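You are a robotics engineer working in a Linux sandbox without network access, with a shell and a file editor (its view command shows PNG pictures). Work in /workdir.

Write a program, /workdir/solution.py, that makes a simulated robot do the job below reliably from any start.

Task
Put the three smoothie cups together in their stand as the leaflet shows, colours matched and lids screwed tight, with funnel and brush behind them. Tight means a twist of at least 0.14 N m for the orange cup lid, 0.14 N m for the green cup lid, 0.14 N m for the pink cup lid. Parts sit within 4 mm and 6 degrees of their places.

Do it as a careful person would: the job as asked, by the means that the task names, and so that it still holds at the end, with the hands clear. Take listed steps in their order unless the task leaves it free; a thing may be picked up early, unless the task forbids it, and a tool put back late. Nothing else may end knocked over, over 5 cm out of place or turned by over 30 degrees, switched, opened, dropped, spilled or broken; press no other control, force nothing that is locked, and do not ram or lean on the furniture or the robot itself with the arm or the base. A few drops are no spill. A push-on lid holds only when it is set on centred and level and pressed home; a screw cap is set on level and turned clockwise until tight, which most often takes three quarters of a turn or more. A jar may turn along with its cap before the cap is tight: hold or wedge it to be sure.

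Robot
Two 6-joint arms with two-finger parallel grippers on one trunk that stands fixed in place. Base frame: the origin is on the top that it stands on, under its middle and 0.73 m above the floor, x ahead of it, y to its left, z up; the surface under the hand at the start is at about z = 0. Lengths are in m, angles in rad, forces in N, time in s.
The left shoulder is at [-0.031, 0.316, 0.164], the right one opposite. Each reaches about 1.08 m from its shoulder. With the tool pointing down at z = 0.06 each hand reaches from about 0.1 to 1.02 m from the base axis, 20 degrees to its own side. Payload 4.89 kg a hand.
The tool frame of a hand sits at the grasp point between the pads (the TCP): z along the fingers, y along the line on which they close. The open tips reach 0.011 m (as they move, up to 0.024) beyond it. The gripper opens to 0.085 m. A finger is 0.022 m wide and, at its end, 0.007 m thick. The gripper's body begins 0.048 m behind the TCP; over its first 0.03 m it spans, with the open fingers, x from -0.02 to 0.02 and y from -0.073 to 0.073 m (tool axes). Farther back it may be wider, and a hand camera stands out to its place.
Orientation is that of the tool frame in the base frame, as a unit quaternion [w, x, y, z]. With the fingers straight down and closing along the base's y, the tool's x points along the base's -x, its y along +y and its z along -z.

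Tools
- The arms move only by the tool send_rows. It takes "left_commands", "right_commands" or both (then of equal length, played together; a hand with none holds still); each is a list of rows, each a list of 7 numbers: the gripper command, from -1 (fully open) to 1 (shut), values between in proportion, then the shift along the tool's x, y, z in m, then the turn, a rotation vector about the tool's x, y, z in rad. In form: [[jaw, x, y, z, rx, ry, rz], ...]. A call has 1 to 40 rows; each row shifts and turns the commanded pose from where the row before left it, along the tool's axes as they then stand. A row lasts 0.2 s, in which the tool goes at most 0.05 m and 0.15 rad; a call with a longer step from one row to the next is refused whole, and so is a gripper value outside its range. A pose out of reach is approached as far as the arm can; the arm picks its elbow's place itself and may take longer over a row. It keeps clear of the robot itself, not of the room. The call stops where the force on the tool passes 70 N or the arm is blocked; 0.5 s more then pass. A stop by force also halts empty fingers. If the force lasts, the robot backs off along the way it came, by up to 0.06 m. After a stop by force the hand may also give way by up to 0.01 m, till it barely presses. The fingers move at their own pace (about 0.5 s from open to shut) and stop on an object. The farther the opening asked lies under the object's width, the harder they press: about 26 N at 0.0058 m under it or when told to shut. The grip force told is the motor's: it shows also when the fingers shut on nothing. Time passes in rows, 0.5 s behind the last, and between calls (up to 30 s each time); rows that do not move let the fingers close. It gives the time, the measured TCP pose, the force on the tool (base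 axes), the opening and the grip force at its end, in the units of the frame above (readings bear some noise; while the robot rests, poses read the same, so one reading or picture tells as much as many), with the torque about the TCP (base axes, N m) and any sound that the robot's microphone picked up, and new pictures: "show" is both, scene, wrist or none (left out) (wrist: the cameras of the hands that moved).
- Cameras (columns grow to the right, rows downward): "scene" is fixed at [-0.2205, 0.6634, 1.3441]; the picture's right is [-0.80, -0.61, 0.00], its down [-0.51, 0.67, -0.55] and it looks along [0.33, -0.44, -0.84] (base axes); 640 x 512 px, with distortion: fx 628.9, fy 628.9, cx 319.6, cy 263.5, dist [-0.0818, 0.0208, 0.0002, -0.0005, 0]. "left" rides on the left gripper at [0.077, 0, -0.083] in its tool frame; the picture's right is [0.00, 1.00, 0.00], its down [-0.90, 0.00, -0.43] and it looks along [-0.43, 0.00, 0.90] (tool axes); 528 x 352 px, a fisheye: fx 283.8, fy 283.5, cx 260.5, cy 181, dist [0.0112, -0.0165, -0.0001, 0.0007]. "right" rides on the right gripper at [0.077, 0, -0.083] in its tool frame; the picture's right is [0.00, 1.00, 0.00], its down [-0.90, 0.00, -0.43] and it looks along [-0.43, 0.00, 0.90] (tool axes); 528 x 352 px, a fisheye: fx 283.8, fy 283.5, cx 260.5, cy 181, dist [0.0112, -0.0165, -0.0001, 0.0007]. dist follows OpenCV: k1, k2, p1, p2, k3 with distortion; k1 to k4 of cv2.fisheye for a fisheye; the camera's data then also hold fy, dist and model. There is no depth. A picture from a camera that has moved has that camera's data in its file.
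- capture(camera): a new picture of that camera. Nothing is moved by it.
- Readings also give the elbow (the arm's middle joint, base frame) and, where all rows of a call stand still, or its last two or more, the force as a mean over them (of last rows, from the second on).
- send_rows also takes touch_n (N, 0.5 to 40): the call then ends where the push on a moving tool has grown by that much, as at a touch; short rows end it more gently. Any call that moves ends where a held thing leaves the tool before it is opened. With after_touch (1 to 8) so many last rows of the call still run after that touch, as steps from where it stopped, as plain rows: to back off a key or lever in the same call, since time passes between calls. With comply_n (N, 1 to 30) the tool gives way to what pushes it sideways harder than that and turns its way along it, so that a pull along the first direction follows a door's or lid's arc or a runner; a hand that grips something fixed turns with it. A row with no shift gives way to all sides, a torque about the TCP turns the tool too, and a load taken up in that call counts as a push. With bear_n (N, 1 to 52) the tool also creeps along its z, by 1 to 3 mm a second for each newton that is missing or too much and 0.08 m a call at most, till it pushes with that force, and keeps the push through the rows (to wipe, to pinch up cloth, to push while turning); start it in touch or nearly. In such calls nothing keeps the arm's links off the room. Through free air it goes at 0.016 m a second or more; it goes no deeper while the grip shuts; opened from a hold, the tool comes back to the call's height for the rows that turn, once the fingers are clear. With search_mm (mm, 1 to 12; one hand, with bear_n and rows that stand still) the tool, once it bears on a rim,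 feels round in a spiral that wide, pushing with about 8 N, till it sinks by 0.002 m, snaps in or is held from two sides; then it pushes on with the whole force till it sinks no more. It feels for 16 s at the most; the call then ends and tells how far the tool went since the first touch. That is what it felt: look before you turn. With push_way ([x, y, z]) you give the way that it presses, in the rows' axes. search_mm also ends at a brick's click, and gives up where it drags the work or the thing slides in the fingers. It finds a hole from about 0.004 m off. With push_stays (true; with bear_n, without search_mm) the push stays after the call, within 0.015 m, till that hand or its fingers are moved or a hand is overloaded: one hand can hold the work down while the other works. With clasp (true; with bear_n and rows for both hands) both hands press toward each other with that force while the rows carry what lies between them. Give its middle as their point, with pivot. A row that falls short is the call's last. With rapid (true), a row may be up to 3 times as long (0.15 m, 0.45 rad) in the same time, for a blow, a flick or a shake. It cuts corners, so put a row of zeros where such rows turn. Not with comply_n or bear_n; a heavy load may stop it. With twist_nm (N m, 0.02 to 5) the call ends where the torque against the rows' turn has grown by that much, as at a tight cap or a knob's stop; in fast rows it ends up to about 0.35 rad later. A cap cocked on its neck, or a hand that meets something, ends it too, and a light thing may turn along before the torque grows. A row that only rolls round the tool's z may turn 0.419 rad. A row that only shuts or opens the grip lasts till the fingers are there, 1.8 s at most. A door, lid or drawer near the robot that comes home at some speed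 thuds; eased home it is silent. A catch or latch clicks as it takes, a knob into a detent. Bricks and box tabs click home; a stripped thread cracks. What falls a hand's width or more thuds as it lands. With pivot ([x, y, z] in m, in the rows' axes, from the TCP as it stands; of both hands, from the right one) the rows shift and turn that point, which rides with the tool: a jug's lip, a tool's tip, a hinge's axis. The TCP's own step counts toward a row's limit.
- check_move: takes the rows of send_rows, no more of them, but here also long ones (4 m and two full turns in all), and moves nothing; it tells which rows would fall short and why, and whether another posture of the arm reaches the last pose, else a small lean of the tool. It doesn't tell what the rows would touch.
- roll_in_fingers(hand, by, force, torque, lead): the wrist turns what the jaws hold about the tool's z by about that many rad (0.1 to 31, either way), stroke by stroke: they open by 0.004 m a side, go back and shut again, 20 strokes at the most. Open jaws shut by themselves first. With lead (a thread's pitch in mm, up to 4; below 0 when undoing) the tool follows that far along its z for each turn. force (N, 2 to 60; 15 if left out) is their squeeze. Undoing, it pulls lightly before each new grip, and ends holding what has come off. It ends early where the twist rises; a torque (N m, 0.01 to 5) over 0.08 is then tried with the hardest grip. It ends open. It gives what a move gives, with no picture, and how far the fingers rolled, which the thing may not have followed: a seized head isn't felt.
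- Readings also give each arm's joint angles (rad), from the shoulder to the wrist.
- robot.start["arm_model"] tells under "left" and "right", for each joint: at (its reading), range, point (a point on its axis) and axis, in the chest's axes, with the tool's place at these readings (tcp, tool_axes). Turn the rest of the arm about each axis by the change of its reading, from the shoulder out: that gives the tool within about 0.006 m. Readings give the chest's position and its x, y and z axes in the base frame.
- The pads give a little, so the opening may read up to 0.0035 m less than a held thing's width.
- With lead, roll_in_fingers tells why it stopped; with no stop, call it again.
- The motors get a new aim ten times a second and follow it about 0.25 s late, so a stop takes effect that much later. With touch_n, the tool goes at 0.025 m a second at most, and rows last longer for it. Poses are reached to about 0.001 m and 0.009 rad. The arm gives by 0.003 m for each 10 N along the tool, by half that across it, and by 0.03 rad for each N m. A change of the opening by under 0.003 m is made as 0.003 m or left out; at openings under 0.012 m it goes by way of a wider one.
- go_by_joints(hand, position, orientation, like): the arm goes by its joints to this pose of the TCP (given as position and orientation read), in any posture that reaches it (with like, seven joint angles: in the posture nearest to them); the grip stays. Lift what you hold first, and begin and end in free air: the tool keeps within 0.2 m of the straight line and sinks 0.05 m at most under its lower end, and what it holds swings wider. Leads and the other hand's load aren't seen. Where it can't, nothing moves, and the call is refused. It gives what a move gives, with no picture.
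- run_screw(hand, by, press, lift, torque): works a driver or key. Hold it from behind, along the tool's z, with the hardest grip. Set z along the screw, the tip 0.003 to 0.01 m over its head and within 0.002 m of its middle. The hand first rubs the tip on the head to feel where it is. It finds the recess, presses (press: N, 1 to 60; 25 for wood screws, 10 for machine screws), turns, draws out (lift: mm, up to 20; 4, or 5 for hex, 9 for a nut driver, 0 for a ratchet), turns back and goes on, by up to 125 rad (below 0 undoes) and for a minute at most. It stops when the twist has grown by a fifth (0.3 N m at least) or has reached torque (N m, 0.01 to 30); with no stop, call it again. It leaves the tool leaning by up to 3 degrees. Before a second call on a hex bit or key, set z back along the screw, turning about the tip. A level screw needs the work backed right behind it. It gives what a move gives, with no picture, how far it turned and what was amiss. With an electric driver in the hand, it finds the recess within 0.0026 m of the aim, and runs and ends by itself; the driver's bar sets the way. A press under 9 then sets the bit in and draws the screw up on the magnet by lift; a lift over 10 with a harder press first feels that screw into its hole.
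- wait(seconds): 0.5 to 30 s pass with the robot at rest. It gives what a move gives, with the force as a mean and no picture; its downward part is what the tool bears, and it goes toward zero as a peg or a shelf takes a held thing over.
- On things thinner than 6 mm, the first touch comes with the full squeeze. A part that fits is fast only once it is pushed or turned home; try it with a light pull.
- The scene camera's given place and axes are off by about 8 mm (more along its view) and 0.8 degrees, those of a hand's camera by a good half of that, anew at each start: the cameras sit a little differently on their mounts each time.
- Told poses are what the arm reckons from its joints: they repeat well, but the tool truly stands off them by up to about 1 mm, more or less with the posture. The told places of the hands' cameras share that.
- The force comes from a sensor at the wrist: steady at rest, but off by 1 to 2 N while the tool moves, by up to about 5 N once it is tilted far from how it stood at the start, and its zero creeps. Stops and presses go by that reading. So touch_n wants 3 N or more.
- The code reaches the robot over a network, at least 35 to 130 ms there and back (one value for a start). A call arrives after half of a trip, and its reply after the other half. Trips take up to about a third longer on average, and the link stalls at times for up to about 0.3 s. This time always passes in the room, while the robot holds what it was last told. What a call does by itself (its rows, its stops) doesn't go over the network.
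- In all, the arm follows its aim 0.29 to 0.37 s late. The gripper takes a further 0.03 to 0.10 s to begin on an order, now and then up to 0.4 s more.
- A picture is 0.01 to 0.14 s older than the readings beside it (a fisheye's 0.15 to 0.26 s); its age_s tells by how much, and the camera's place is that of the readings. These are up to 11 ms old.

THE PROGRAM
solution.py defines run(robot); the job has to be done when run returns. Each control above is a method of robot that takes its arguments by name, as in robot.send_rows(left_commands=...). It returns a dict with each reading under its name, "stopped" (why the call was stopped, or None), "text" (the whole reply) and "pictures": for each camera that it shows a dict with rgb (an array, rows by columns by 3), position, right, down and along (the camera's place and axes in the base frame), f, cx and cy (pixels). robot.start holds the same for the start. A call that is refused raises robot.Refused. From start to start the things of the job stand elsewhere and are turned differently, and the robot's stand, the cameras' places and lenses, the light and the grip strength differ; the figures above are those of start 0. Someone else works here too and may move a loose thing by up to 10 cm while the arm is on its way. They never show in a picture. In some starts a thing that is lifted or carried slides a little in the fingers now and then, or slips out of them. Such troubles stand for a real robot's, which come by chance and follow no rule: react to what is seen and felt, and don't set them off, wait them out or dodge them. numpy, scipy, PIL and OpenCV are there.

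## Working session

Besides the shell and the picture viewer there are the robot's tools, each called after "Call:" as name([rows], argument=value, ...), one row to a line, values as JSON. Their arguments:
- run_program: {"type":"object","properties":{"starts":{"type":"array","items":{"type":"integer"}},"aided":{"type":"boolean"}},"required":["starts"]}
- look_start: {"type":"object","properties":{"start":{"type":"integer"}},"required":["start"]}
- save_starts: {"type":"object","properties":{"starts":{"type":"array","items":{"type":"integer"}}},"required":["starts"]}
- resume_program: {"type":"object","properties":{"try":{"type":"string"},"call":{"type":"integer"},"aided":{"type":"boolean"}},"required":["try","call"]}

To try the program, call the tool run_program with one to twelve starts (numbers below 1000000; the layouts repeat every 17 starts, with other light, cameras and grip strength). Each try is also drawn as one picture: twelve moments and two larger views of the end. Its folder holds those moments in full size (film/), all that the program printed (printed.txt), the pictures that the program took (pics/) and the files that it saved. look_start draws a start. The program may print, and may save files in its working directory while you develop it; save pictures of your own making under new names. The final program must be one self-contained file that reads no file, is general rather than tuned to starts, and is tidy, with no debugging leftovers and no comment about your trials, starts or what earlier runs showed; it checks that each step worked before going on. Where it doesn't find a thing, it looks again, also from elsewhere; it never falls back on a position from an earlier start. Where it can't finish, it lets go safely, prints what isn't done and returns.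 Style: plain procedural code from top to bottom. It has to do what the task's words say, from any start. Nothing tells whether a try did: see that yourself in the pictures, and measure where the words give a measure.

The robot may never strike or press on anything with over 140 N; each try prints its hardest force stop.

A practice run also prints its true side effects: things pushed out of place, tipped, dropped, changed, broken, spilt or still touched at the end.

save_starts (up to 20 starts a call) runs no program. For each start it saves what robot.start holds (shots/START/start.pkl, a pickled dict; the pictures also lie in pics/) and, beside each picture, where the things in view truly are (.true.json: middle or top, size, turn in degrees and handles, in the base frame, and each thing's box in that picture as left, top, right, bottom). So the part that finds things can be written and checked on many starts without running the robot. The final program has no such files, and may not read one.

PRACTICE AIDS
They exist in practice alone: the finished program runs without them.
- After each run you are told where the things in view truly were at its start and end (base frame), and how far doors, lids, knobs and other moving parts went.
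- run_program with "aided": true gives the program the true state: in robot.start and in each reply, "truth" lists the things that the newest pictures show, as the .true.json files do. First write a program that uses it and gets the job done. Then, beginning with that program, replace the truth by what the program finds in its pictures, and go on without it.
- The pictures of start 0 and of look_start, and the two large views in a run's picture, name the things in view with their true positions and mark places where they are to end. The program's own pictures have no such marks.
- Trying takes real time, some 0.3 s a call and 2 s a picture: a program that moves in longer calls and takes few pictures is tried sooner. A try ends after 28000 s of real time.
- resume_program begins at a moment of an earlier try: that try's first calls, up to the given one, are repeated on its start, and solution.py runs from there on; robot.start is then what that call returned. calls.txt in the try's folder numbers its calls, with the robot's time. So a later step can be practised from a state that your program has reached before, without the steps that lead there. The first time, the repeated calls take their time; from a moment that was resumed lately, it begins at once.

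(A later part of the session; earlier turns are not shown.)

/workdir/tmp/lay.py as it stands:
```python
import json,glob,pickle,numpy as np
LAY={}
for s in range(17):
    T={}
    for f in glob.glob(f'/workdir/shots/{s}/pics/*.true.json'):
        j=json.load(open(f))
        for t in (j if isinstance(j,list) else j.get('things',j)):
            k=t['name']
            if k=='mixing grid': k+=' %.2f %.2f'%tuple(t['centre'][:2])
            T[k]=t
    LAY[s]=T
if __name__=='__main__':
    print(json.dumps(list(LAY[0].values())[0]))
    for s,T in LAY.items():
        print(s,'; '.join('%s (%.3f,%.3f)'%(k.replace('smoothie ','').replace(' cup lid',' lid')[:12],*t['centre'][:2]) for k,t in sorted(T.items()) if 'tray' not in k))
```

```bash
cd /workdir; cat e3.py; cut -c1-260 runs/004_start0/printed.txt | head -70
```

```text
def st(tag,h):
    r=S['r']; print(tag,'t',r['clock'],'p',r[h+'_position'],'q',r[h+'_orientation'],'F',r[h+'_force'],'T',r[h+'_ft_torque'],'gap',r[h+'_finger_gap'],'gf',r[h+'_grip_force'],'stop',r['stopped'])
    extra=[l for l in r['text'].split('\n') if not l.startswith(('left','right','chest','clock'))]
    if extra: print('   ',extra)
def jaw(h,gap):
    j=1.0 if gap is None else 1-2*gap/0.085
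    S['jaw'][h]=j; send(h,[[j,0,0,0,0,0,0]]); st('jaw',h)
def truth(*names):
    c=S['robot'].capture(camera='scene')
    for t in c['truth']:
        if any(n in t['name'] for n in names): print('   truth',t)
def fine(h,p,R):
    for i in range(3): move(h,p,R)
def run(robot):
    init(robot)
    h='left'; a=0.056; ex=np.array([np.cos(a),np.sin(a),0]); ey=np.array([-np.sin(a),np.cos(a),0]); c0=np.array([0.2841,0.0994,0])
    ring=c0-0.017*ex
    move('right',[0.42,-0.35,0.3],down())
    move(h,[0.36,0.2,0.3],down())
    for i in range(6):
        send(h,[[-1,0,0.0002,0,0,0,0]]); st('tiny',h)
    for i in range(3):
        send(h,[[-1,0,0,0,0,0,0]]); st('zero',h)
    R=down(1.57)
    move(h,[0.4105,0.316,0.2],R); fine(h,[0.4105,0.316,0.17],R); move(h,[0.4105,0.316,0.115],R)
    jaw(h,None); shot(h)
    move(h,[0.4105,0.316,0.19],R); shot(h); st('lifted',h); truth('green smoothie cup')
    fine(h,ring+[0,0,0.16],R); shot(h)
    move(h,ring+[0,0,0.115],R,step=0.005,touch_n=6); st('cup down',h); truth('green smoothie cup')
    jaw(h,0.085); move(h,ring+[0,0,0.22],R); shot(h); truth('green smoothie cup')
    R=down(0.0); g=np.array([0.3232,0.4107,0])
    move(h,g+[0,0,0.22],R); jaw(h,0.04); fine(h,g+[0,0,0.09],R); move(h,g+[0,0,0.04],R); jaw(h,None); shot(h)
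    move(h,g+[0,0,0.2],R); shot(h); fine(h,ring+[0,0,0.175],R); shot(h)
    move(h,ring+[0,0,0.13],R,step=0.005,touch_n=5); st('grid down',h); truth('grid')
    jaw(h,0.03); move(h,ring+[0,0,0.22],R); shot(h); truth('grid')
    move(h,[0.45,0.45,0.3],down())
    h='right'; l=np.array([0.3298,-0.142,0]); R=down(1.57)
    move(h,l+[0,0,0.25],down(0.8)); jaw(h,0.065); R=down(-1.3); R=down(0.0)
    move(h,l+[0,0,0.25],down(1.57)); R=down(1.57)
    fine(h,l+[0,0,0.1],R); move(h,l+[0,0,0.047],R); jaw(h,None); shot(h)
    move(h,l+[0,0,0.23],R); shot(h); truth('green cup lid'); R=down(2.2)
    fine(h,ring+[0,0,0.19],R); shot(h)
    move(h,ring+[0,0,0.15],R,step=0.004,touch_n=5); st('lid down',h); truth('green cup lid','green smoothie cup')
    for i in range(11):
        send(h,[[1,0,0,0,0,0,0.1]]*3+[[1,0,0,0,0,0,0]]*2,bear_n=8); st('turn',h)
        if i%3==1: truth('green cup lid','green smoothie cup','stand')
    jaw(h,0.06); truth('green cup lid','green smoothie cup','stand')
    S['r']=robot.roll_in_fingers(hand=h,by=6,force=30,torque=0.25,lead=3); st('roll',h)
    truth('green cup lid','green smoothie cup','stand')
    p,R=pose(h); move(h,p+[0,0,0.08],R); shot(h)
move right [ 0.42 -0.35  0.3 ] err mm [-0.2 -0.2  0.3] rot 0.0028 F [0.0, -0.4, 0.1] stop None t 1.1
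move left [0.36 0.2  0.3 ] err mm [ 0.   0.1 -0.1] rot 0.004 F [0.0, -0.2, 0.0] stop None t 3.3
tiny t 4.2 p [0.3602, 0.2, 0.3] q [0.0, 0.0, 1.0, 0.0] F [-0.1, -0.2, 0.0] T [0.03, 0.0, -0.01] gap 0.0853 gf 0.0 stop None
tiny t 5.2 p [0.3602, 0.2, 0.3] q [0.0, 0.0, 1.0, 0.0] F [0.1, 0.0, -0.1] T [0.0, 0.01, -0.01] gap 0.0853 gf 0.0 stop None
tiny t 6.1 p [0.3602, 0.2, 0.3001] q [0.0, 0.0, 1.0, 0.0] F [-0.3, -0.4, 0.0] T [0.06, -0.04, 0.0] gap 0.0853 gf 0.1 stop None
tiny t 7.0 p [0.3602, 0.2, 0.3] q [0.0, 0.0, 1.0, 0.0] F [-0.3, -0.2, -0.4] T [0.04, -0.04, -0.01] gap 0.0853 gf 0.0 stop None
tiny t 7.9 p [0.3604, 0.2011, 0.3001] q [0.0, 0.0, 1.0, 0.0] F [-0.1, 0.1, 0.1] T [-0.01, 0.0, 0.0] gap 0.0853 gf 0.0 stop None
tiny t 8.9 p [0.3604, 0.2011, 0.3001] q [0.0, 0.0, 1.0, 0.0] F [-0.3, 0.2, 0.1] T [-0.03, -0.04, 0.0] gap 0.0853 gf 0.0 stop None
zero t 9.8 p [0.3604, 0.2011, 0.3001] q [0.0, 0.0, 1.0, 0.0] F [-0.3, 0.2, 0.2] T [-0.02, -0.04, 0.0] gap 0.0853 gf 0.2 stop None
zero t 10.7 p [0.3604, 0.2011, 0.3001] q [0.0, 0.0, 1.0, 0.0] F [-0.4, 0.4, 0.0] T [-0.05, -0.04, -0.01] gap 0.0853 gf 0.1 stop None
zero t 11.7 p [0.3604, 0.2011, 0.3001] q [0.0, 0.0, 1.0, 0.0] F [-0.2, 0.1, 0.3] T [-0.02, -0.02, 0.0] gap 0.0853 gf 0.1 stop None
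move left [0.4105 0.316  0.2   ] err mm [-0.1 -0.3  1.3] rot 0.0049 F [-0.7, 0.0, -0.5] stop None t 14.8
move left [0.4105 0.316  0.17  ] err mm [ 0.1 -0.2 -0.7] rot 0.0092 F [-0.1, 0.3, -0.1] stop None t 15.7
move left [0.4105 0.316  0.17  ] err mm [ 0.1 -0.4  0.4] rot 0.0097 F [-0.5, 0.3, -0.1] stop None t 16.6
move left [0.4105 0.316  0.17  ] err mm [-0.5  0.6  0.6] rot 0.0064 F [0.2, -0.2, 0.0] stop None t 17.6
move left [0.4105 0.316  0.115 ] err mm [ 0.   0.5 -0.4] rot 0.006 F [0.2, 0.5, 0.1] stop None t 18.7
jaw t 20.5 p [0.4106, 0.3167, 0.1152] q [0.003, -0.706, 0.708, 0.002] F [-1.0, 0.1, 2.1] T [0.01, 0.01, -0.01] gap 0.0657 gf 25.8 stop None
move left [0.4105 0.316  0.19  ] err mm [ 0.5 -0.1 -1. ] rot 0.0049 F [-0.1, -0.1, -1.7] stop None t 22.8
lifted t 22.8 p [0.411, 0.3159, 0.189] q [-0.001, -0.706, 0.708, -0.002] F [-0.1, -0.1, -1.7] T [0.04, 0.0, -0.01] gap 0.0657 gf 25.8 stop None
   truth {'name': 'green smoothie cup', 'centre': [0.411, 0.315, 0.137], 'size': [0.066, 0.066, 0.115], 'yaw': -90.0, 'tilt': 1, 'foot_top_z': [0.079, 0.194]}
move left [0.2671 0.0984 0.16  ] err mm [-0.6  0.1 -0.5] rot 0.0029 F [0.1, 0.2, -1.0] stop None t 26.1
move left [0.2671 0.0984 0.16  ] err mm [ 0.5 -0.5  0.1] rot 0.002 F [0.1, 0.3, -1.3] stop None t 27.1
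move left [0.2671 0.0984 0.16  ] err mm [-0.2  0.4  0. ] rot 0.0079 F [-0.1, 0.9, -0.6] stop None t 28.0
move left [0.2671 0.0984 0.115 ] err mm [ 0.2 -0.2 10.1] rot 0.0029 F [-0.2, -0.4, 0.6] stop stopped in row 10 (left hand): the force on the tool changed by as much as was asked; the commanded pose now lies on the row's line, as far along as the tool got t 31.
cup down t 31.7 p [0.2673, 0.0982, 0.1251] q [-0.001, -0.707, 0.708, 0.001] F [-0.2, -0.4, 0.6] T [0.02, -0.01, 0.0] gap 0.0657 gf 25.5 stop stopped in row 10 (left hand): the force on the tool changed by as much as was asked; the commanded pose now lies on th
    ["stopped in row 10 (left hand): the force on the tool changed by as much as was asked; the commanded pose now lies on the row's line, as far along as the tool got"]
   truth {'name': 'green smoothie cup', 'centre': [0.267, 0.097, 0.073], 'size': [0.066, 0.066, 0.115], 'yaw': -90.0, 'tilt': 0, 'foot_top_z': [0.015, 0.13]}
jaw t 32.9 p [0.2673, 0.0982, 0.1251] q [-0.001, -0.707, 0.708, 0.001] F [0.0, 0.3, -0.1] T [0.01, 0.01, 0.01] gap 0.0853 gf 0.1 stop None
move left [0.2671 0.0984 0.22  ] err mm [-0.4  0.5 -0.3] rot 0.0029 F [-0.2, 0.0, -0.9] stop None t 34.3
   truth {'name': 'green smoothie cup', 'centre': [0.267, 0.097, 0.073], 'size': [0.066, 0.066, 0.115], 'yaw': -90.0, 'tilt': 0, 'foot_top_z': [0.015, 0.13]}
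move left [0.3232 0.4107 0.22  ] err mm [0.3 0.7 0. ] rot 0.0063 F [-0.2, -0.1, -1.3] stop None t 38.7
jaw t 39.9 p [0.3235, 0.4114, 0.22] q [0.002, 0.0, 1.0, 0.0] F [-0.7, 0.0, -1.0] T [0.03, -0.09, -0.01] gap 0.0405 gf 0.1 stop None
move left [0.3232 0.4107 0.09  ] err mm [-0.3 -1.   0.2] rot 0.0028 F [-0.2, 0.5, -0.5] stop None t 41.4
move left [0.3232 0.4107 0.09  ] err mm [0.5 0.9 0. ] rot 0.004 F [0.4, 0.6, -0.7] stop None t 42.3
move left [0.3232 0.4107 0.09  ] err mm [ 0.4 -0.9  0.3] rot 0.0082 F [-0.7, 0.7, -1.1] stop None t 43.2
move left [0.3232 0.4107 0.04  ] err mm [-0.4 -0.2 -0.5] rot 0.0063 F [-0.4, 0.8, 0.8] stop None t 44.4
jaw t 45.5 p [0.3228, 0.4105, 0.0395] q [0.003, 0.0, 1.0, -0.001] F [-0.4, 0.9, 0.7] T [-0.09, -0.07, 0.0] gap 0.022 gf 25.4 stop None
move left [0.3232 0.4107 0.2   ] err mm [0.5 0.2 0.1] rot 0.0045 F [-0.2, -0.2, -0.9] stop None t 48.4
move left [0.2671 0.0984 0.175 ] err mm [-0.3 -0.2  0.9] rot 0.0 F [-0.8, 0.4, -0.2] stop None t 52.0
move left [0.2671 0.0984 0.175 ] err mm [ 0.6  0.2 -0.1] rot 0.004 F [-0.1, 0.0, -0.7] stop None t 52.9
move left [0.2671 0.0984 0.175 ] err mm [-0.5 -0.4 -0.2] rot 0.002 F [0.0, 0.4, -0.8] stop None t 53.8
move left [0.2671 0.0984 0.13  ] err mm [ 0.1 -0.2 11.6] rot 0.004 F [0.1, -0.5, 1.0] stop stopped in row 9 (left hand): the force on the tool changed by as much as was asked; the commanded pose now lies on the row's line, as far along as the tool got t 57.4
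grid down t 57.4 p [0.2672, 0.0982, 0.1416] q [0.0, 0.0, 1.0, -0.002] F [0.1, -0.5, 1.0] T [0.03, 0.02, 0.0] gap 0.022 gf 26.1 stop stopped in row 9 (left hand): the force on the tool changed by as much as was asked; the commanded pose now lies on the row's li
    ["stopped in row 9 (left hand): the force on the tool changed by as much as was asked; the commanded pose now lies on the row's line, as far along as the tool got"]
   truth {'name': 'mixing grid', 'centre': [0.31, 0.526, 0.021], 'size': [0.057, 0.057, 0.032], 'yaw': -90.0, 'tilt': 0, 'foot_top_z': [0.005, 0.037]}
   truth {'name': 'mixing grid', 'centre': [0.146, 0.299, 0.016], 'size': [0.057, 0.057, 0.032], 'yaw': 156.0, 'tilt': 0, 'foot_top_z': [0.0, 0.032]}
   truth {'name': 'mixing grid', 'centre': [0.268, 0.098, 0.123], 'size': [0.057, 0.057, 0.032], 'yaw': 60.0, 'tilt': 0, 'foot_top_z': [0.107, 0.139]}
jaw t 58.6 p [0.2682, 0.0987, 0.1412] q [-0.003, 0.0, 1.0, 0.002] F [-0.1, 0.4, -0.7] T [-0.07, 0.0, 0.02] gap 0.03 gf 0.2 stop None
move left [0.2671 0.0984 0.22  ] err mm [-1.7  0.4  0.4] rot 0.004 F [-0.7, 0.4, -1.3] stop None t 59.7
   truth {'name': 'mixing grid', 'centre': [0.31, 0.526, 0.021], 'size': [0.057, 0.057, 0.032], 'yaw': -90.0, 'tilt': 0, 'foot_top_z': [0.005, 0.037]}
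   truth {'name': 'mixing grid', 'centre': [0.146, 0.299, 0.016], 'size': [0.057, 0.057, 0.032], 'yaw': 156.0, 'tilt': 0, 'foot_top_z': [0.0, 0.032]}
   truth {'name': 'mixing grid', 'centre': [0.267, 0.099, 0.123], 'size': [0.057, 0.057, 0.032], 'yaw': 57.0, 'tilt': 0, 'foot_top_z': [0.107, 0.139]}
move left [0.45 0.45 0.3 ] err mm [ 0.7 -0.3  1.5] rot 0.006 F [-0.7, -0.1, -0.6] stop None t 63.9
move right [ 0.3298 -0.142   0.25  ] err mm [-0.5 -0.5 -0.6] rot 0.0021 F [0.0, -0.3, 0.0] stop None t 65.8
jaw t 66.9 p [0.3293, -0.1425, 0.2495] q [0.0, -0.388, 0.921, 0.0] F [0.2, -0.5, 0.2] T [0.05, 0.02, 0.0] gap 0.0652 gf 0.0 stop None
move right [ 0.3298 -0.142   0.25  ] err mm [0.1 0.  0.3] rot 0.0041 F [0.3, -0.4, -0.3] stop None t 68.9
move right [ 0.3298 -0.142   0.1   ] err mm [-0.3  0.8  0.5] rot 0.0029 F [0.2, -0.2, 0.3] stop None t 70.4
move right [ 0.3298 -0.142   0.1   ] err mm [ 0.   0.  -0.6] rot 0.0022 F [0.3, 0.0, 0.2] stop None t 71.3
move right [ 0.3298 -0.142   0.1   ] err mm [ 0.3 -0.1  0.5] rot 0.0022 F [0.2, -0.5, 0.2] stop None t 72.2
move right [ 0.3298 -0.142   0.047 ] err mm [ 0.8  0.3 -0.4] rot 0.0064 F [0.0, -0.5, 0.3] stop None t 73.4
jaw t 75.2 p [0.3304, -0.1416, 0.0469] q [0.003, -0.707, 0.707, -0.003] F [-0.2, 0.2, 1.2] T [0.1, 0.06, 0.0] gap 0.0435 gf 25.6 stop None
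move right [ 0.3298 -0.142   0.23  ] err mm [ 0.1 -0.9 -0.3] rot 0.0045 F [0.0, -0.4, -0.3] stop None t 78.0
   truth {'name': 'green cup lid', 'centre': [0.33, -0.143, 0.207], 'size': [0.074, 0.074, 0.038], 'yaw': -96.0, 'tilt': 0, 'foot_top_z': [0.188, 0.226]}
move right [0.2671 0.0984 0.19  ] err mm [ 1.   0.2 -0.8] rot 0.0034 F [0.4, -0.8, 0.0] stop None t 81.4
move right [0.2671 0.0984 0.19  ] err mm [-0.4  0.2  0.3] rot 0.0034 F [0.3, -0.6, -0.3] stop None t 82.3
move right [0.2671 0.0984 0.19  ] err mm [1.  0.2 0.1] rot 0.0034 F [0.6, -0.4, -0.2] stop None t 83.3
move right [0.2671 0.0984 0.15  ] err mm [-0.1 -0.  14.5] rot 0.0041 F [0.0, 0.2, 0.9] stop stopped in row 9 (right hand): the force on the tool changed by as much as was asked; the commanded pose now lies on the row's line, as far along as the tool got t 86.8
lid down t 86.8 p [0.267, 0.0984, 0.1645] q [-0.001, 0.892, -0.452, 0.0] F [0.0, 0.2, 0.9] T [0.04, 0.04, 0.0] gap 0.0435 gf 25.7 stop stopped in row 9 (right hand): the force on the tool changed by as much as was asked; the commanded pose now lies on the row'
    ["stopped in row 9 (right hand): the force on the tool changed by as much as was asked; the commanded pose now lies on the row's line, as far along as the tool got"]
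   truth {'name': 'green smoothie cup', 'centre': [0.267, 0.099, 0.073], 'size': [0.066, 0.066, 0.115], 'yaw': -93.0, 'tilt': 0, 'foot_top_z': [0.015, 0.131]}
```

```bash
cd /workdir; df -h . | tail -1; cat > src/a_geom.py <<'E'
import numpy as np
import cv2
from scipy.optimize import least_squares
from scipy.spatial.transform import Rotation

HANDS = ('left', 'right')
OTHER = {'left': 'right', 'right': 'left'}
SIDE = {'left': -1, 'right': 1}
COLOURS = ('orange', 'green', 'pink')
UP = np.array([0.0, 0.0, 1.0])

# The arms. Joints: pan, lift, elbow, wrist flex, wrist swing, wrist roll.
UPPER_ARM, FOREARM, WRIST_SIDE, WRIST_LINK, HAND_LENGTH = 0.425, 0.392, 0.134, 0.1, 0.242
JOINT_LOW = np.array([-2.9, -1.55, 0.3, -1.0, 0.5, -2.85])
JOINT_HIGH = np.array([2.9, 1.85, 2.76, 4.6, 2.64, 2.85])
OPEN = 0.085

# The room: wall, shelf above the table, camera mast (from, to, radius).
WALL_X, SHELF_X, SHELF_Z = 0.72, 0.36, 0.715
MAST = [((0, 0, 0), (0, 0, 0.09), 0.05), ((0.05, 0, 0.09), (-0.12, 0, 0.09), 0.035),
        ((0, 0, 0.1), (-0.17, 0, 0.76), 0.03), ((-0.2, 0, 0.85), (-0.04, 0, 0.85), 0.1)]

# The parts, upright, as tubes (from height, to height, inner radius, outer radius).
BODY = {'cup': [(0, 0.115, 0.03, 0.033), (0, 0.007, 0, 0.03)],
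        'grid': [(0, 0.004, 0, 0.0285), (0, 0.032, 0, 0.011)],
        'lid': [(0, 0.016, 0, 0.037), (0, 0.038, 0, 0.0216)],
        'funnel': [(0.03, 0.054, 0.024, 0.029), (0, 0.03, 0, 0.02)],
        'straw': [(0, 0.172, 0, 0.0055)],
        'brush': [(0, 0.154, 0, 0.0058)]}
# How a part is held: its width there, and how far above its foot the fingertips stay.
GRIP = {'cup': (0.066, 0.092), 'grid': (0.022, 0.014), 'lid': (0.043, 0.019),
        'funnel': (0.058, 0.038), 'straw': (0.011, 0.143), 'brush': (0.0115, 0.058)}
# Height of a part's foot where it enters its seat, and where it rests in it.
ENTRY = {'cup': 0.041, 'grid': 0.13, 'lid': 0.13, 'funnel': 0.042, 'straw': 0.156, 'brush': 0.051}
SEATED = {'cup': 0.015, 'grid': 0.107, 'lid': 0.123, 'funnel': 0.015, 'straw': 0.022, 'brush': 0.015}
# Places on the stand (along it, toward its back).
RINGS = ((0.09, -0.017), (0.0, -0.017), (-0.09, -0.017))
PEG, SOCKET = (0.045, 0.053), (-0.045, 0.053)

arms = {}
things = {}
scene = {}


# ---------------------------------------------------------------- geometry

def unit(v):
    return v / np.linalg.norm(v, axis=-1, keepdims=True)


def heading(angle):
    return np.stack([np.cos(angle), np.sin(angle), np.zeros_like(angle)], -1)


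def upright_frame(axis):
    """A rotation that takes the vertical to this axis."""
    across = np.cross(UP, axis)
    if np.linalg.norm(across) < 1e-6:
        return np.diag([1.0, np.sign(axis[2]), np.sign(axis[2])])
    return Rotation.from_rotvec(unit(across) * np.arccos(np.clip(axis[2], -1, 1))).as_matrix()


def tool_down(yaw, pitch=0.0):
    """Tool axes for fingers that point down, leaning by pitch toward the heading yaw."""
    ahead = heading(np.asarray(yaw, float))
    pitch = np.asarray(pitch, float)[..., None]
    z = np.sin(pitch) * ahead - np.cos(pitch) * UP
    x = -np.cos(pitch) * ahead - np.sin(pitch) * UP
    return np.stack([x, np.cross(z, x), z], -1)


def on_stand(place, z, stand=None):
    x, y, angle = scene['stand'] if stand is None else stand
    return np.array([x, y, z]) + place[0] * heading(angle + np.pi / 2) + place[1] * heading(angle)


def height_of(kind):
    return max(top for _, top, _, _ in BODY[kind])


# ---------------------------------------------------------------- kinematics

def solve_joints(hand, p, R):
    """Joint angles for tool poses; NaN where a pose is out of reach."""
    side, z = SIDE[hand], R[..., 2]
    wrist = p - HAND_LENGTH * z - arms[hand]['base']
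    with np.errstate(invalid='ignore', divide='ignore'):
        pan = np.arctan2(wrist[..., 1], wrist[..., 0])
        pan = pan - side * np.arcsin(WRIST_SIDE / np.hypot(wrist[..., 0], wrist[..., 1]))
        ahead = heading(pan)
        inward = side * np.cross(UP, ahead)
        link = unit(side * np.cross(z, inward))
        end = wrist - WRIST_LINK * link
        out, up = np.sum(end * ahead, -1), end[..., 2]
        elbow = np.arccos((out ** 2 + up ** 2 - UPPER_ARM ** 2 - FOREARM ** 2) / (2 * UPPER_ARM * FOREARM))
        lift = np.arctan2(out, up) - np.arctan2(FOREARM * np.sin(elbow), UPPER_ARM + FOREARM * np.cos(elbow))
        droop = np.arctan2(-link[..., 2], np.sum(link * ahead, -1))
        roll = np.arctan2(np.sum(np.cross(-link, R[..., 0]) * z, -1), -np.sum(link * R[..., 0], -1))
        return np.stack([side * pan, lift, elbow, lift + elbow - droop,
                         np.arccos(np.sum(z * inward, -1)), side * roll], -1)


def arm_frames(hand, q):
    """Tool pose, and the points and directions along the arm, for joint angles q."""
    side = SIDE[hand]
    ahead = heading(side * q[..., 0])
    inward = side * np.cross(UP, ahead)
    lift, bend, flex, swing, roll = (q[..., i, None] for i in range(1, 6))
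    elbow = arms[hand]['base'] + UPPER_ARM * (np.sin(lift) * ahead + np.cos(lift) * UP)
    end = elbow + FOREARM * (np.sin(lift + bend) * ahead + np.cos(lift + bend) * UP)
    droop = lift + bend - flex
    link = np.cos(droop) * ahead - np.sin(droop) * UP
    z = np.cos(swing) * inward - np.sin(swing) * (np.sin(droop) * ahead + np.cos(droop) * UP)
    x = -np.cos(roll) * link - side * np.sin(roll) * np.cross(z, link)
    p = end + WRIST_SIDE * inward + WRIST_LINK * link + HAND_LENGTH * z
    return p, np.stack([x, np.cross(z, x), z], -1), (inward, elbow, end, link)


def joints_now(hand):
    return solve_joints(hand, *arms[hand]['aim'])


def finger_reach(gap):
    """How far the fingertips stand out beyond the TCP."""
    return np.sqrt(0.0572 ** 2 - (gap / 2 - 0.005) ** 2) - 0.0322


# ---------------------------------------------------------------- clearance

SHOULDER_BALLS, WRIST_BALLS, LIMB_BALLS = 14, 28, 37


def hand_balls(gap):
    """Balls (x, y, z, radius) in the tool frame that fill the gripper and its camera."""
    tip, half = finger_reach(gap), gap / 2
    balls = [(0.08, 0, -0.098, 0.021), (0.05, 0, -0.115, 0.012), (-0.043, 0, -0.093, 0.019),
             (-0.043, 0, -0.112, 0.019), (0, 0, -0.125, 0.04), (0, 0, -0.155, 0.041), (0, 0, -0.185, 0.041)]
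    for s in (-1, 1):
        balls += [(x, s * (half + 0.0035), tip - 0.003, 0.004) for x in (-0.008, 0, 0.008)]
        balls += [(x, s * (half + 0.006), tip - back, 0.007) for x in (-0.005, 0.005) for back in (0.013, 0.023, 0.034)]
        balls += [(0, s * (half + 0.018), tip - 0.052, 0.015), (0, s * (half / 2 + 0.036), tip / 2 - 0.066, 0.017),
                  (0, s * 0.055, tip - 0.094, 0.016), (0, s * 0.025, -0.09, 0.024)]
        balls += [(x, s * 0.01, -0.06, 0.013) for x in (-0.008, 0.008)]
    return np.array(balls)


def load_balls(kind, foot, axis):
    """Balls in the tool frame that outline a held part."""
    frame, balls = upright_frame(axis), []
    for low, high, _, radius in BODY[kind]:
        if radius < 0.012:
            centres = np.arange(low + 0.005, high, 0.012)[:, None] * UP
        else:
            rim = heading(np.arange(10) * np.pi / 5) * (radius - 0.006)
            centres = np.vstack([rim + z * UP for z in np.arange(low + 0.006, max(high, 0.007), 0.025)])
        balls += [(*(foot + frame @ c), 0.008) for c in centres]
    return np.array(balls)


def arm_balls(hand, q, gap, load=None):
    """Balls that fill the arm at joint angles q, from the shoulder out to the hand and its load."""
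    p, R, (inward, elbow, end, link) = arm_frames(hand, q)
    base = arms[hand]['base'] + 0 * p
    wrist = p - HAND_LENGTH * R[..., 2]
    limbs = [(base + 0.06 * inward, base + 0.158 * inward, 0.061, 4),
             (base + 0.138 * inward, elbow + 0.138 * inward, 0.052, 10),
             (elbow + 0.02 * inward, elbow + 0.15 * inward, 0.062, 4),
             (elbow + 0.007 * inward, end + 0.007 * inward, 0.042, 10),
             (end - 0.015 * inward, end + 0.127 * inward, 0.044, 4),
             (wrist - 0.115 * link, wrist - 0.03 * link, 0.044, 3),
             (wrist - 0.02 * R[..., 2], wrist + 0.02 * R[..., 2], 0.044, 2)]
    centres = [a + t * (b - a) for a, b, _, n in limbs for t in np.linspace(0, 1, n)]
    radii = [r for _, _, r, n in limbs for _ in range(n)]
    own = hand_balls(gap) if load is None else np.vstack([hand_balls(gap), load])
    carried = p[..., None, :] + own[:, :3] @ np.swapaxes(R, -1, -2)
    return np.concatenate([np.stack(centres, -2), carried], -2), np.concatenate([radii, own[:, 3]])


def tube(start, end, inner, outer):
    start, end = np.array(start, float), np.array(end, float)
    return (*start, *unit(end - start), np.linalg.norm(end - start), inner or -1.0, outer)


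def part_tubes(kind, foot, axis=UP):
    return [tube(foot + low * axis, foot + high * axis, inner, outer) for low, high, inner, outer in BODY[kind]]


def obstacles(without=()):
    """Everything known on the table, as tubes."""
    tubes = [tube(foot, foot + 0.045 * UP, 0.0065, 0.0095) for foot in scene['holders']]
    if 'stand' in scene:
        tubes += [tube(on_stand(at, 0), on_stand(at, 0.041), 0.0302, 0.038) for at in RINGS]
        tubes += [tube(on_stand(at, 0), on_stand(at, 0.051), 0, 0.014) for at in (PEG, SOCKET)]
        tubes += [tube(on_stand((u, 0), 0), on_stand((u, 0), 0.015), 0, 0.085) for u in (-0.06, 0, 0.06)]
    for name, thing in things.items():
        if name not in without and thing['foot'] is not None:
            tubes += part_tubes(thing['kind'], thing['foot'], thing['axis'])
    return tubes + scene['unseen']


def tube_distance(points, tubes):
    """Distance from each point to the nearest of the tubes."""
    tubes = np.array(tubes)
    along = points @ tubes[:, 3:6].T - np.sum(tubes[:, :3] * tubes[:, 3:6], 1)
    square = np.sum(points ** 2, -1)[..., None] - 2 * points @ tubes[:, :3].T + np.sum(tubes[:, :3] ** 2, 1)
    radial = np.sqrt(np.maximum(square - along ** 2, 0))
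    a = np.maximum(-along, along - tubes[:, 6])
    r = np.maximum(radial - tubes[:, 8], tubes[:, 7] - radial)
    return (np.hypot(np.maximum(a, 0), np.maximum(r, 0)) + np.minimum(np.maximum(a, r), 0)).min(-1)


def ball_distance(centres, radii, others, other_radii):
    """The narrowest gap between two sets of balls."""
    square = (np.sum(centres ** 2, -1)[..., None] + np.sum(others ** 2, -1)[..., None, :]
              - 2 * centres @ np.swapaxes(others, -1, -2))
    return (np.sqrt(np.maximum(square, 0)) - radii[:, None] - other_radii).min((-1, -2))


def leaflet_distance(points):
    """Distance to the wedge that the leaning leaflet fills."""
    x, y, half_width = scene['leaflet']
    face = (x - points[..., 0]) * 0.89 + points[..., 2] * 0.45
    return np.maximum(np.maximum(face, points[..., 2] - 0.268), np.abs(points[..., 1] - y) - half_width)


def spare_room(hand, q, gap, tubes, margin, load=None, other_arm=None):
    """Room left beyond the safety margins for each row of joint angles; below zero is too close."""
    valid = np.all((q > JOINT_LOW) & (q < JOINT_HIGH), -1)
    room = np.full(valid.shape, -1.0)
    if not valid.any():
        return room
    centres, radii = arm_balls(hand, q[valid], gap, load)
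    limb = np.arange(len(radii)) < LIMB_BALLS
    x, z = centres[..., 0], centres[..., 2]
    free = np.minimum(tube_distance(centres, tubes), leaflet_distance(centres)) - np.where(limb, 0.006, margin)
    free = np.minimum(free, np.minimum(WALL_X - x, np.maximum(SHELF_X - x, SHELF_Z - z)) - 0.015)
    free = np.minimum(free, z - margin + 0.002)
    mast = [tube(a, b, 0, r) for a, b, r in MAST]
    columns = [tube(arms[h]['base'] * [1, 1, 0], arms[h]['base'] + 0.06 * UP, 0, 0.066) for h in (hand, OTHER[hand])]
    free = np.minimum(free, tube_distance(centres, mast + columns[1:]) - 0.03) - radii
    outer, outer_radii = centres[:, WRIST_BALLS:], radii[WRIST_BALLS:]
    own = np.minimum(ball_distance(outer, outer_radii, centres[:, :SHOULDER_BALLS], radii[:SHOULDER_BALLS]) - 0.035,
                     (tube_distance(outer, columns[:1]) - outer_radii).min(-1) - 0.02)
    free = np.minimum(free.min(-1), own)
    if other_arm is not None:
        free = np.minimum(free, ball_distance(centres, radii, *other_arm) - 0.04)
    room[valid] = free
    return room
E
cat > src/b_plan.py <<'E'


# ---------------------------------------------------------------- planning

TRAVEL_MARGIN, WORK_MARGIN = 0.014, 0.001
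YAWS = np.arange(24) * np.pi / 12
PITCHES = np.array([0, 0.15, -0.15, 0.3, -0.3, 0.45, -0.45, 0.6, -0.6, 0.75, -0.75])


def joint_path(hand, stops):
    """Joint angles from stop to stop, close enough together to be one row apart."""
    path = [stops[0][None]]
    for a, b in zip(stops, stops[1:]):
        p, R, _ = arm_frames(hand, np.linspace(a, b, 21))
        shift = np.linalg.norm(np.diff(p, axis=0), axis=1).max()
        turn = Rotation.from_matrix(np.swapaxes(R[:-1], 1, 2) @ R[1:]).magnitude().max()
        rows = int(20 * max(shift / 0.036, turn / 0.135, np.abs(b - a).max() / 20 / 0.16)) + 1
        path.append(np.linspace(a, b, rows + 1)[1:])
    return np.vstack(path)


def detours(hand, start, goal):
    """Lists of stops to try between two postures: none, ever higher ones, then scattered ones."""
    yield []
    (p0, p1), (R0, R1), _ = arm_frames(hand, np.array([start, goal]))
    for z in np.arange(min(p0[2], p1[2]) + 0.04, 0.47, 0.03):
        yield [solve_joints(hand, np.array([p[0], p[1], z]), R) for p, R in ((p0, R0), (p1, R1)) if p[2] < z]
    scatter = np.random.default_rng(0)
    for _ in range(80):
        yield [solve_joints(hand, p + scatter.uniform([-0.1, -0.15, 0], [0.2, 0.15, max(0.42 - p[2], 0.02)]), R)
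               for p, R in ((p0, R0), (p1, R1))]


def find_route(hand, start, goal, gap, tubes, load=None, other_joints=None):
    """A clear joint path, or None."""
    other = joints_now(OTHER[hand]) if other_joints is None else other_joints
    other_arm = arm_balls(OTHER[hand], other, OPEN)

    def room(q):
        return spare_room(hand, q, gap, tubes, TRAVEL_MARGIN, load, other_arm)

    at_start, at_goal = np.minimum(room(np.array([start, goal])), 0) - 0.001
    for stops in detours(hand, start, goal):
        if not np.isfinite(stops).all():
            continue
        path = joint_path(hand, [start, *stops, goal])
        fine = np.linspace(path[:-1], path[1:], 3, endpoint=False, axis=1).reshape(-1, 6)
        p = arm_frames(hand, fine)[0]
        allowed = np.minimum(at_start * (np.linalg.norm(p - p[0], axis=1) < 0.08),
                             at_goal * (np.linalg.norm(p - p[-1], axis=1) < 0.08))
        if np.all(room(fine) >= allowed - 0.001):
            return path
    return None


def parking_route(hand, busy_joints, tubes):
    """The path that takes this arm out of the way of the other one's postures; None if there is none."""
    centres, radii = arm_balls(OTHER[hand], busy_joints, OPEN)
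    swept = centres.reshape(-1, 3), np.tile(radii + 0.02, len(busy_joints))
    now, gap = joints_now(hand), arms[hand]['gap']
    if ball_distance(*arm_balls(hand, now, gap), *swept) > 0.04:
        return now[None]
    postures = np.array([[pan, lift, elbow, lift + elbow, np.pi / 2, np.clip(now[5], -2.8, 2.8)]
                         for pan in np.arange(-1.8, 0.7, 0.15)
                         for lift, elbow in ((-0.1, 1.65), (-0.45, 1.95), (-0.8, 2.05), (-0.8, 1.6), (-0.5, 1.0))])
    postures = postures[spare_room(hand, postures, gap, tubes, TRAVEL_MARGIN) > 0]
    postures = postures[ball_distance(*arm_balls(hand, postures, gap), *swept) > 0.04]
    for posture in postures[np.argsort(np.abs(postures - now).sum(1))][:4]:
        path = find_route(hand, now, posture, gap, tubes)
        if path is not None:
            return path
    return None


def nominal_hold(kind, pitch):
    """Where a part's foot and axis lie in the tool frame when it is gripped with this pitch."""
    width, lowest = GRIP[kind]
    axis = np.array([-np.sin(pitch), 0, -np.cos(pitch)])
    pads = (finger_reach(width) - 0.011) * UP
    return pads - (lowest + 0.011 * (np.cos(pitch) + abs(np.sin(pitch)))) * axis, axis


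def tool_poses(hold, foot, axis, yaws):
    """Tool poses, one for each yaw about the part's axis, that bring the held part to this foot and axis."""
    held_foot, held_axis = hold
    pitch = np.arctan2(-held_axis[0], -held_axis[2])
    R = upright_frame(axis) @ tool_down(yaws, pitch + 0 * yaws)
    return foot - R @ held_foot, R


def pick_gap(kind):
    return min(GRIP[kind][0] + 0.022, OPEN)


def release_gap(kind):
    return GRIP[kind][0] + (0.008 if kind == 'grid' else 0.012)


def hover_rise(kind):
    """How far the hand rises from its grip till the fingertips are well above the part."""
    return height_of(kind) - GRIP[kind][1] + 0.03


def pose_costs(hand, kind, hold, foot, axis, gap, rise, tubes):
    """For each yaw, how awkward it is to come straight down to the part at this place; inf if it can't be done."""
    p, R = tool_poses(hold, foot, axis, YAWS)
    q = solve_joints(hand, p + np.linspace(0, rise, 4)[:, None, None] * UP, R)
    room = spare_room(hand, q, gap, tubes, WORK_MARGIN).min(0)
    own_room = spare_room(hand, q, gap, part_tubes(kind, foot, axis), WORK_MARGIN).min(0)
    possible = (np.minimum(room, own_room) > 0) & (np.abs(q[-1, :, 5] - q[0, :, 5]) < 1.5)
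    stretch = np.maximum(1.0 - q[0, :, 2], 0)
    return np.where(possible, 25 * np.maximum(0.016 - room, 0) + 0.04 * np.abs(q[0, :, 5]) + stretch, np.inf)


def transfer_options(name, source, target, entry, tubes, hands=HANDS):
    """Ways (cost, hand, pitch, yaw at the source, yaw at the target) to move a part, best first."""
    kind, options = things[name]['kind'], []
    for hand in hands:
        for pitch in PITCHES:
            hold = nominal_hold(kind, pitch)
            take = pose_costs(hand, kind, hold, *source, pick_gap(kind), hover_rise(kind), tubes)
            if np.isinf(take).all():
                continue
            rise = max(entry - target[2] + 0.03, hover_rise(kind))
            give = pose_costs(hand, kind, hold, target, UP, release_gap(kind), rise, tubes)
            reach = np.linalg.norm(source[0] - arms[hand]['base'])
            options += [(take[i] + give[j] + abs(pitch) + reach, hand, pitch, YAWS[i], YAWS[j])
                        for i, j in zip(np.argsort(take)[:3], np.argsort(give)[:3]) if take[i] + give[j] < np.inf]
    return sorted(options)
E
cat > tmp/t_plan.py <<'E'
import sys,time,pickle; sys.path.insert(0,'/workdir/tmp')
exec(open('/workdir/src/a_geom.py').read()); exec(open('/workdir/src/b_plan.py').read())
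from lay import LAY
def load(s):
    things.clear(); scene.clear(); T=LAY[s]; n=0
    d=pickle.load(open(f'/workdir/shots/{s}/start.pkl','rb'))
    for h in HANDS:
        w,x,y,z=d[h+'_orientation']
        arms[h]={'base':np.array([.06,-SIDE[h]*.42,.164]),'gap':OPEN,'aim':(np.array(d[h+'_position']),Rotation.from_quat([x,y,z,w]).as_matrix())}
    scene.update(holders=[],unseen=[])
    for k,t in T.items():
        foot=np.array([*t['centre'][:2],t['foot_top_z'][0]])
        if 'stand' in k: scene['stand']=(*foot[:2],np.radians(t['yaw']+90)); continue
        if 'tray' in k or 'hopper' in k or 'leaflet' in k: continue
        kind=[c for c in ('grid','lid','funnel','brush','straw','cup') if c in k][0]
        col=k.split()[0] if k.split()[0] in COLOURS else None
        name=f'{col} {kind}' if col else kind
        if kind=='grid': n+=1; name=f'grid {n}'
        things[name]=dict(kind=kind,colour=col,foot=foot,axis=UP)
        if kind in('straw','brush'): scene['holders'].append(foot)
    scene['leaflet']=(max(t['foot'][0] for t in things.values())+0.085,scene['stand'][1],0.28)
if __name__=='__main__':
  for s in range(17):
    load(s); out=[]; t0=time.time()
    ring=dict(zip(COLOURS,RINGS))
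    steps=[('funnel',PEG),('brush',SOCKET)]+[(c+' cup',ring[c]) for c in ('pink','green','orange')]+[(f'grid {i+1}',RINGS[i]) for i in range(3)]+[(c+' '+k,ring[c]) for k in ('lid','straw') for c in COLOURS]
    for name,at in steps:
        t=things[name]; target=on_stand(at,SEATED[t['kind']])
        o=transfer_options(name,(t['foot'],t['axis']),target,ENTRY[t['kind']],obstacles([name]))
        out.append('%s:%s'%(name[0]+name.split()[-1][:2],'%s %.2f c%.2f'%(o[0][1][0],o[0][2],o[0][0]) if o else 'NONE'))
        t['foot']=target
    print(s,'%.1fs'%(time.time()-t0),' | '.join(out))
E
python3 tmp/t_plan.py
```

```text
/dev/vda        252G  1.6G   80G   2% /
0 7.2s ffu:l -0.15 c0.45 | bbr:r -0.60 c0.94 | pcu:l 0.00 c0.41 | gcu:l 0.00 c0.42 | ocu:l 0.00 c0.41 | g1:l 0.00 c0.69 | g2:l 0.45 c1.16 | g3:l 0.00 c0.67 | oli:r 0.00 c0.40 | gli:r 0.00 c0.52 | pli:r 0.00 c0.49 | ost:r 0.00 c0.71 | gst:r 0.00 c0.61 | pst:r 0.00 c0.66
1 7.3s ffu:l 0.15 c0.51 | bbr:r -0.60 c1.11 | pcu:l 0.00 c0.36 | gcu:l 0.00 c0.38 | ocu:l 0.00 c0.37 | g1:l -0.15 c0.80 | g2:l 0.45 c1.19 | g3:l -0.15 c0.80 | oli:r -0.15 c0.53 | gli:r 0.00 c0.52 | pli:r 0.00 c0.48 | ost:r 0.00 c0.71 | gst:r 0.00 c0.61 | pst:r 0.00 c0.65
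2 8.0s ffu:l 0.00 c0.34 | bbr:r -0.60 c0.93 | pcu:l 0.00 c0.40 | gcu:l 0.00 c0.45 | ocu:l 0.00 c0.39 | g1:l -0.15 c0.80 | g2:l 0.30 c1.02 | g3:l 0.00 c0.68 | oli:r -0.15 c0.60 | gli:r 0.00 c0.48 | pli:r 0.00 c0.46 | ost:r 0.00 c0.64 | gst:r -0.30 c0.88 | pst:r 0.00 c0.62
3 7.9s ffu:l 0.00 c0.36 | bbr:r -0.60 c0.90 | pcu:l 0.00 c0.40 | gcu:l 0.00 c0.45 | ocu:l 0.00 c0.40 | g1:l 0.00 c0.70 | g2:l 0.30 c0.99 | g3:l 0.00 c0.68 | oli:r -0.15 c0.64 | gli:r 0.00 c0.46 | pli:r 0.00 c0.47 | ost:r 0.00 c0.62 | gst:r -0.30 c0.88 | pst:r 0.00 c0.72
4 6.7s ffu:l -0.15 c0.45 | bbr:r -0.45 c0.77 | pcu:l 0.00 c0.45 | gcu:l 0.00 c0.41 | ocu:l 0.00 c0.43 | g1:l -0.45 c1.21 | g2:l -0.60 c1.33 | g3:l -0.45 c1.15 | oli:r 0.00 c0.47 | gli:r 0.00 c0.61 | pli:r 0.00 c0.56 | ost:r 0.00 c0.81 | gst:r 0.00 c0.69 | pst:r 0.00 c0.75
5 7.5s ffu:l 0.30 c0.65 | bbr:r -0.75 c1.32 | pcu:l 0.00 c0.37 | gcu:l 0.00 c0.36 | ocu:l 0.00 c0.35 | g1:l -0.15 c0.80 | g2:l 0.30 c1.02 | g3:l -0.30 c0.93 | oli:r -0.15 c0.53 | gli:r 0.00 c0.50 | pli:r 0.00 c0.47 | ost:r 0.00 c0.69 | gst:r 0.00 c0.70 | pst:r 0.00 c0.64
6 7.0s ffu:l 0.15 c0.54 | bbr:r -0.45 c0.73 | pcu:l 0.00 c0.44 | gcu:l 0.00 c0.41 | ocu:l 0.00 c0.43 | g1:l 0.00 c0.73 | g2:l -0.15 c0.79 | g3:l 0.00 c0.67 | oli:r 0.00 c0.45 | gli:r 0.00 c0.58 | pli:r 0.00 c0.54 | ost:r 0.00 c0.77 | gst:r 0.00 c0.67 | pst:r 0.00 c0.72
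7 6.8s ffu:l -0.30 c0.58 | bbr:r -0.45 c0.74 | pcu:l 0.00 c0.43 | gcu:l 0.00 c0.41 | ocu:l 0.00 c0.43 | g1:l 0.00 c0.72 | g2:l -0.75 c1.38 | g3:l 0.00 c0.73 | oli:r 0.00 c0.44 | gli:r 0.00 c0.59 | pli:r 0.00 c0.54 | ost:r 0.00 c0.80 | gst:r 0.00 c0.67 | pst:r 0.00 c0.74
8 7.2s ffu:l -0.15 c0.45 | bbr:r -0.60 c0.84 | pcu:l 0.00 c0.40 | gcu:l 0.00 c0.43 | ocu:l 0.00 c0.41 | g1:l 0.00 c0.68 | g2:l -0.45 c1.10 | g3:l 0.00 c0.68 | oli:r 0.00 c0.41 | gli:r 0.00 c0.52 | pli:r 0.00 c0.49 | ost:r 0.00 c0.71 | gst:r 0.00 c0.61 | pst:r 0.00 c0.66
9 6.6s ffu:l -0.30 c0.64 | bbr:r -0.60 c0.97 | pcu:l 0.00 c0.38 | gcu:l 0.00 c0.36 | ocu:l 0.00 c0.36 | g1:l -0.15 c0.80 | g2:l -0.75 c1.33 | g3:l -0.30 c0.92 | oli:r 0.00 c0.41 | gli:r 0.00 c0.54 | pli:r 0.00 c0.49 | ost:r 0.00 c0.72 | gst:r 0.00 c0.62 | pst:r 0.00 c0.67
10 7.3s ffu:l -0.15 c0.45 | bbr:r -0.60 c1.00 | pcu:l 0.00 c0.40 | gcu:l 0.00 c0.44 | ocu:l 0.00 c0.39 | g1:l 0.00 c0.68 | g2:l 0.75 c1.65 | g3:l -0.15 c0.80 | oli:r 0.00 c0.41 | gli:r 0.00 c0.52 | pli:r 0.00 c0.49 | ost:r 0.00 c0.72 | gst:r 0.00 c0.61 | pst:r 0.00 c0.66
11 6.7s ffu:l 0.00 c0.44 | bbr:r -0.45 c0.76 | pcu:l 0.00 c0.43 | gcu:l 0.00 c0.43 | ocu:l 0.00 c0.43 | g1:l 0.00 c0.87 | g2:l -0.30 c0.93 | g3:l 0.00 c0.73 | oli:r 0.00 c0.45 | gli:r 0.00 c0.60 | pli:r 0.00 c0.57 | ost:r 0.00 c0.81 | gst:r 0.00 c0.69 | pst:r 0.00 c0.75
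12 6.8s ffu:l -0.30 c0.58 | bbr:r -0.45 c0.73 | pcu:l 0.00 c0.45 | gcu:l 0.00 c0.41 | ocu:l 0.00 c0.43 | g1:l 0.00 c0.82 | g2:l -0.15 c0.79 | g3:l 0.00 c0.86 | oli:r 0.00 c0.45 | gli:r 0.00 c0.60 | pli:r 0.00 c0.54 | ost:r 0.00 c0.77 | gst:r 0.00 c0.66 | pst:r 0.00 c0.72
13 7.4s ffu:l -0.15 c0.45 | bbr:r -0.60 c0.84 | pcu:l 0.00 c0.43 | gcu:l 0.00 c0.42 | ocu:l 0.00 c0.40 | g1:l 0.00 c0.69 | g2:l 0.30 c0.99 | g3:l 0.00 c0.76 | oli:r 0.00 c0.41 | gli:r 0.00 c0.52 | pli:r 0.00 c0.49 | ost:r 0.00 c0.71 | gst:r 0.00 c0.61 | pst:r 0.00 c0.66
14 6.7s ffu:l -0.30 c0.58 | bbr:r -0.45 c0.75 | pcu:l 0.00 c0.44 | gcu:l 0.00 c0.41 | ocu:l 0.00 c0.43 | g1:l -0.30 c1.05 | g2:l -0.30 c0.93 | g3:l -0.45 c1.16 | oli:r 0.00 c0.47 | gli:r 0.00 c0.60 | pli:r 0.00 c0.56 | ost:r 0.00 c0.79 | gst:r 0.00 c0.68 | pst:r 0.00 c0.74
15 7.0s ffu:l -0.30 c0.58 | bbr:r -0.45 c0.76 | pcu:l 0.00 c0.44 | gcu:l 0.00 c0.40 | ocu:l 0.00 c0.43 | g1:l -0.30 c1.04 | g2:l 0.60 c1.29 | g3:l -0.15 c0.86 | oli:r 0.00 c0.46 | gli:r 0.00 c0.60 | pli:r 0.00 c0.56 | ost:r 0.00 c0.80 | gst:r 0.00 c0.68 | pst:r 0.00 c0.74
16 7.0s ffu:l 0.15 c0.50 | bbr:l -0.45 c1.27 | pcu:l 0.00 c0.38 | gcu:l 0.00 c0.37 | ocu:l 0.00 c0.36 | g1:l -0.15 c0.80 | g2:l 0.45 c1.12 | g3:l -0.30 c0.92 | oli:r -0.15 c0.53 | gli:r 0.00 c0.51 | pli:r 0.00 c0.47 | ost:r 0.00 c0.71 | gst:r 0.00 c0.62 | pst:r 0.00 c0.65
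```

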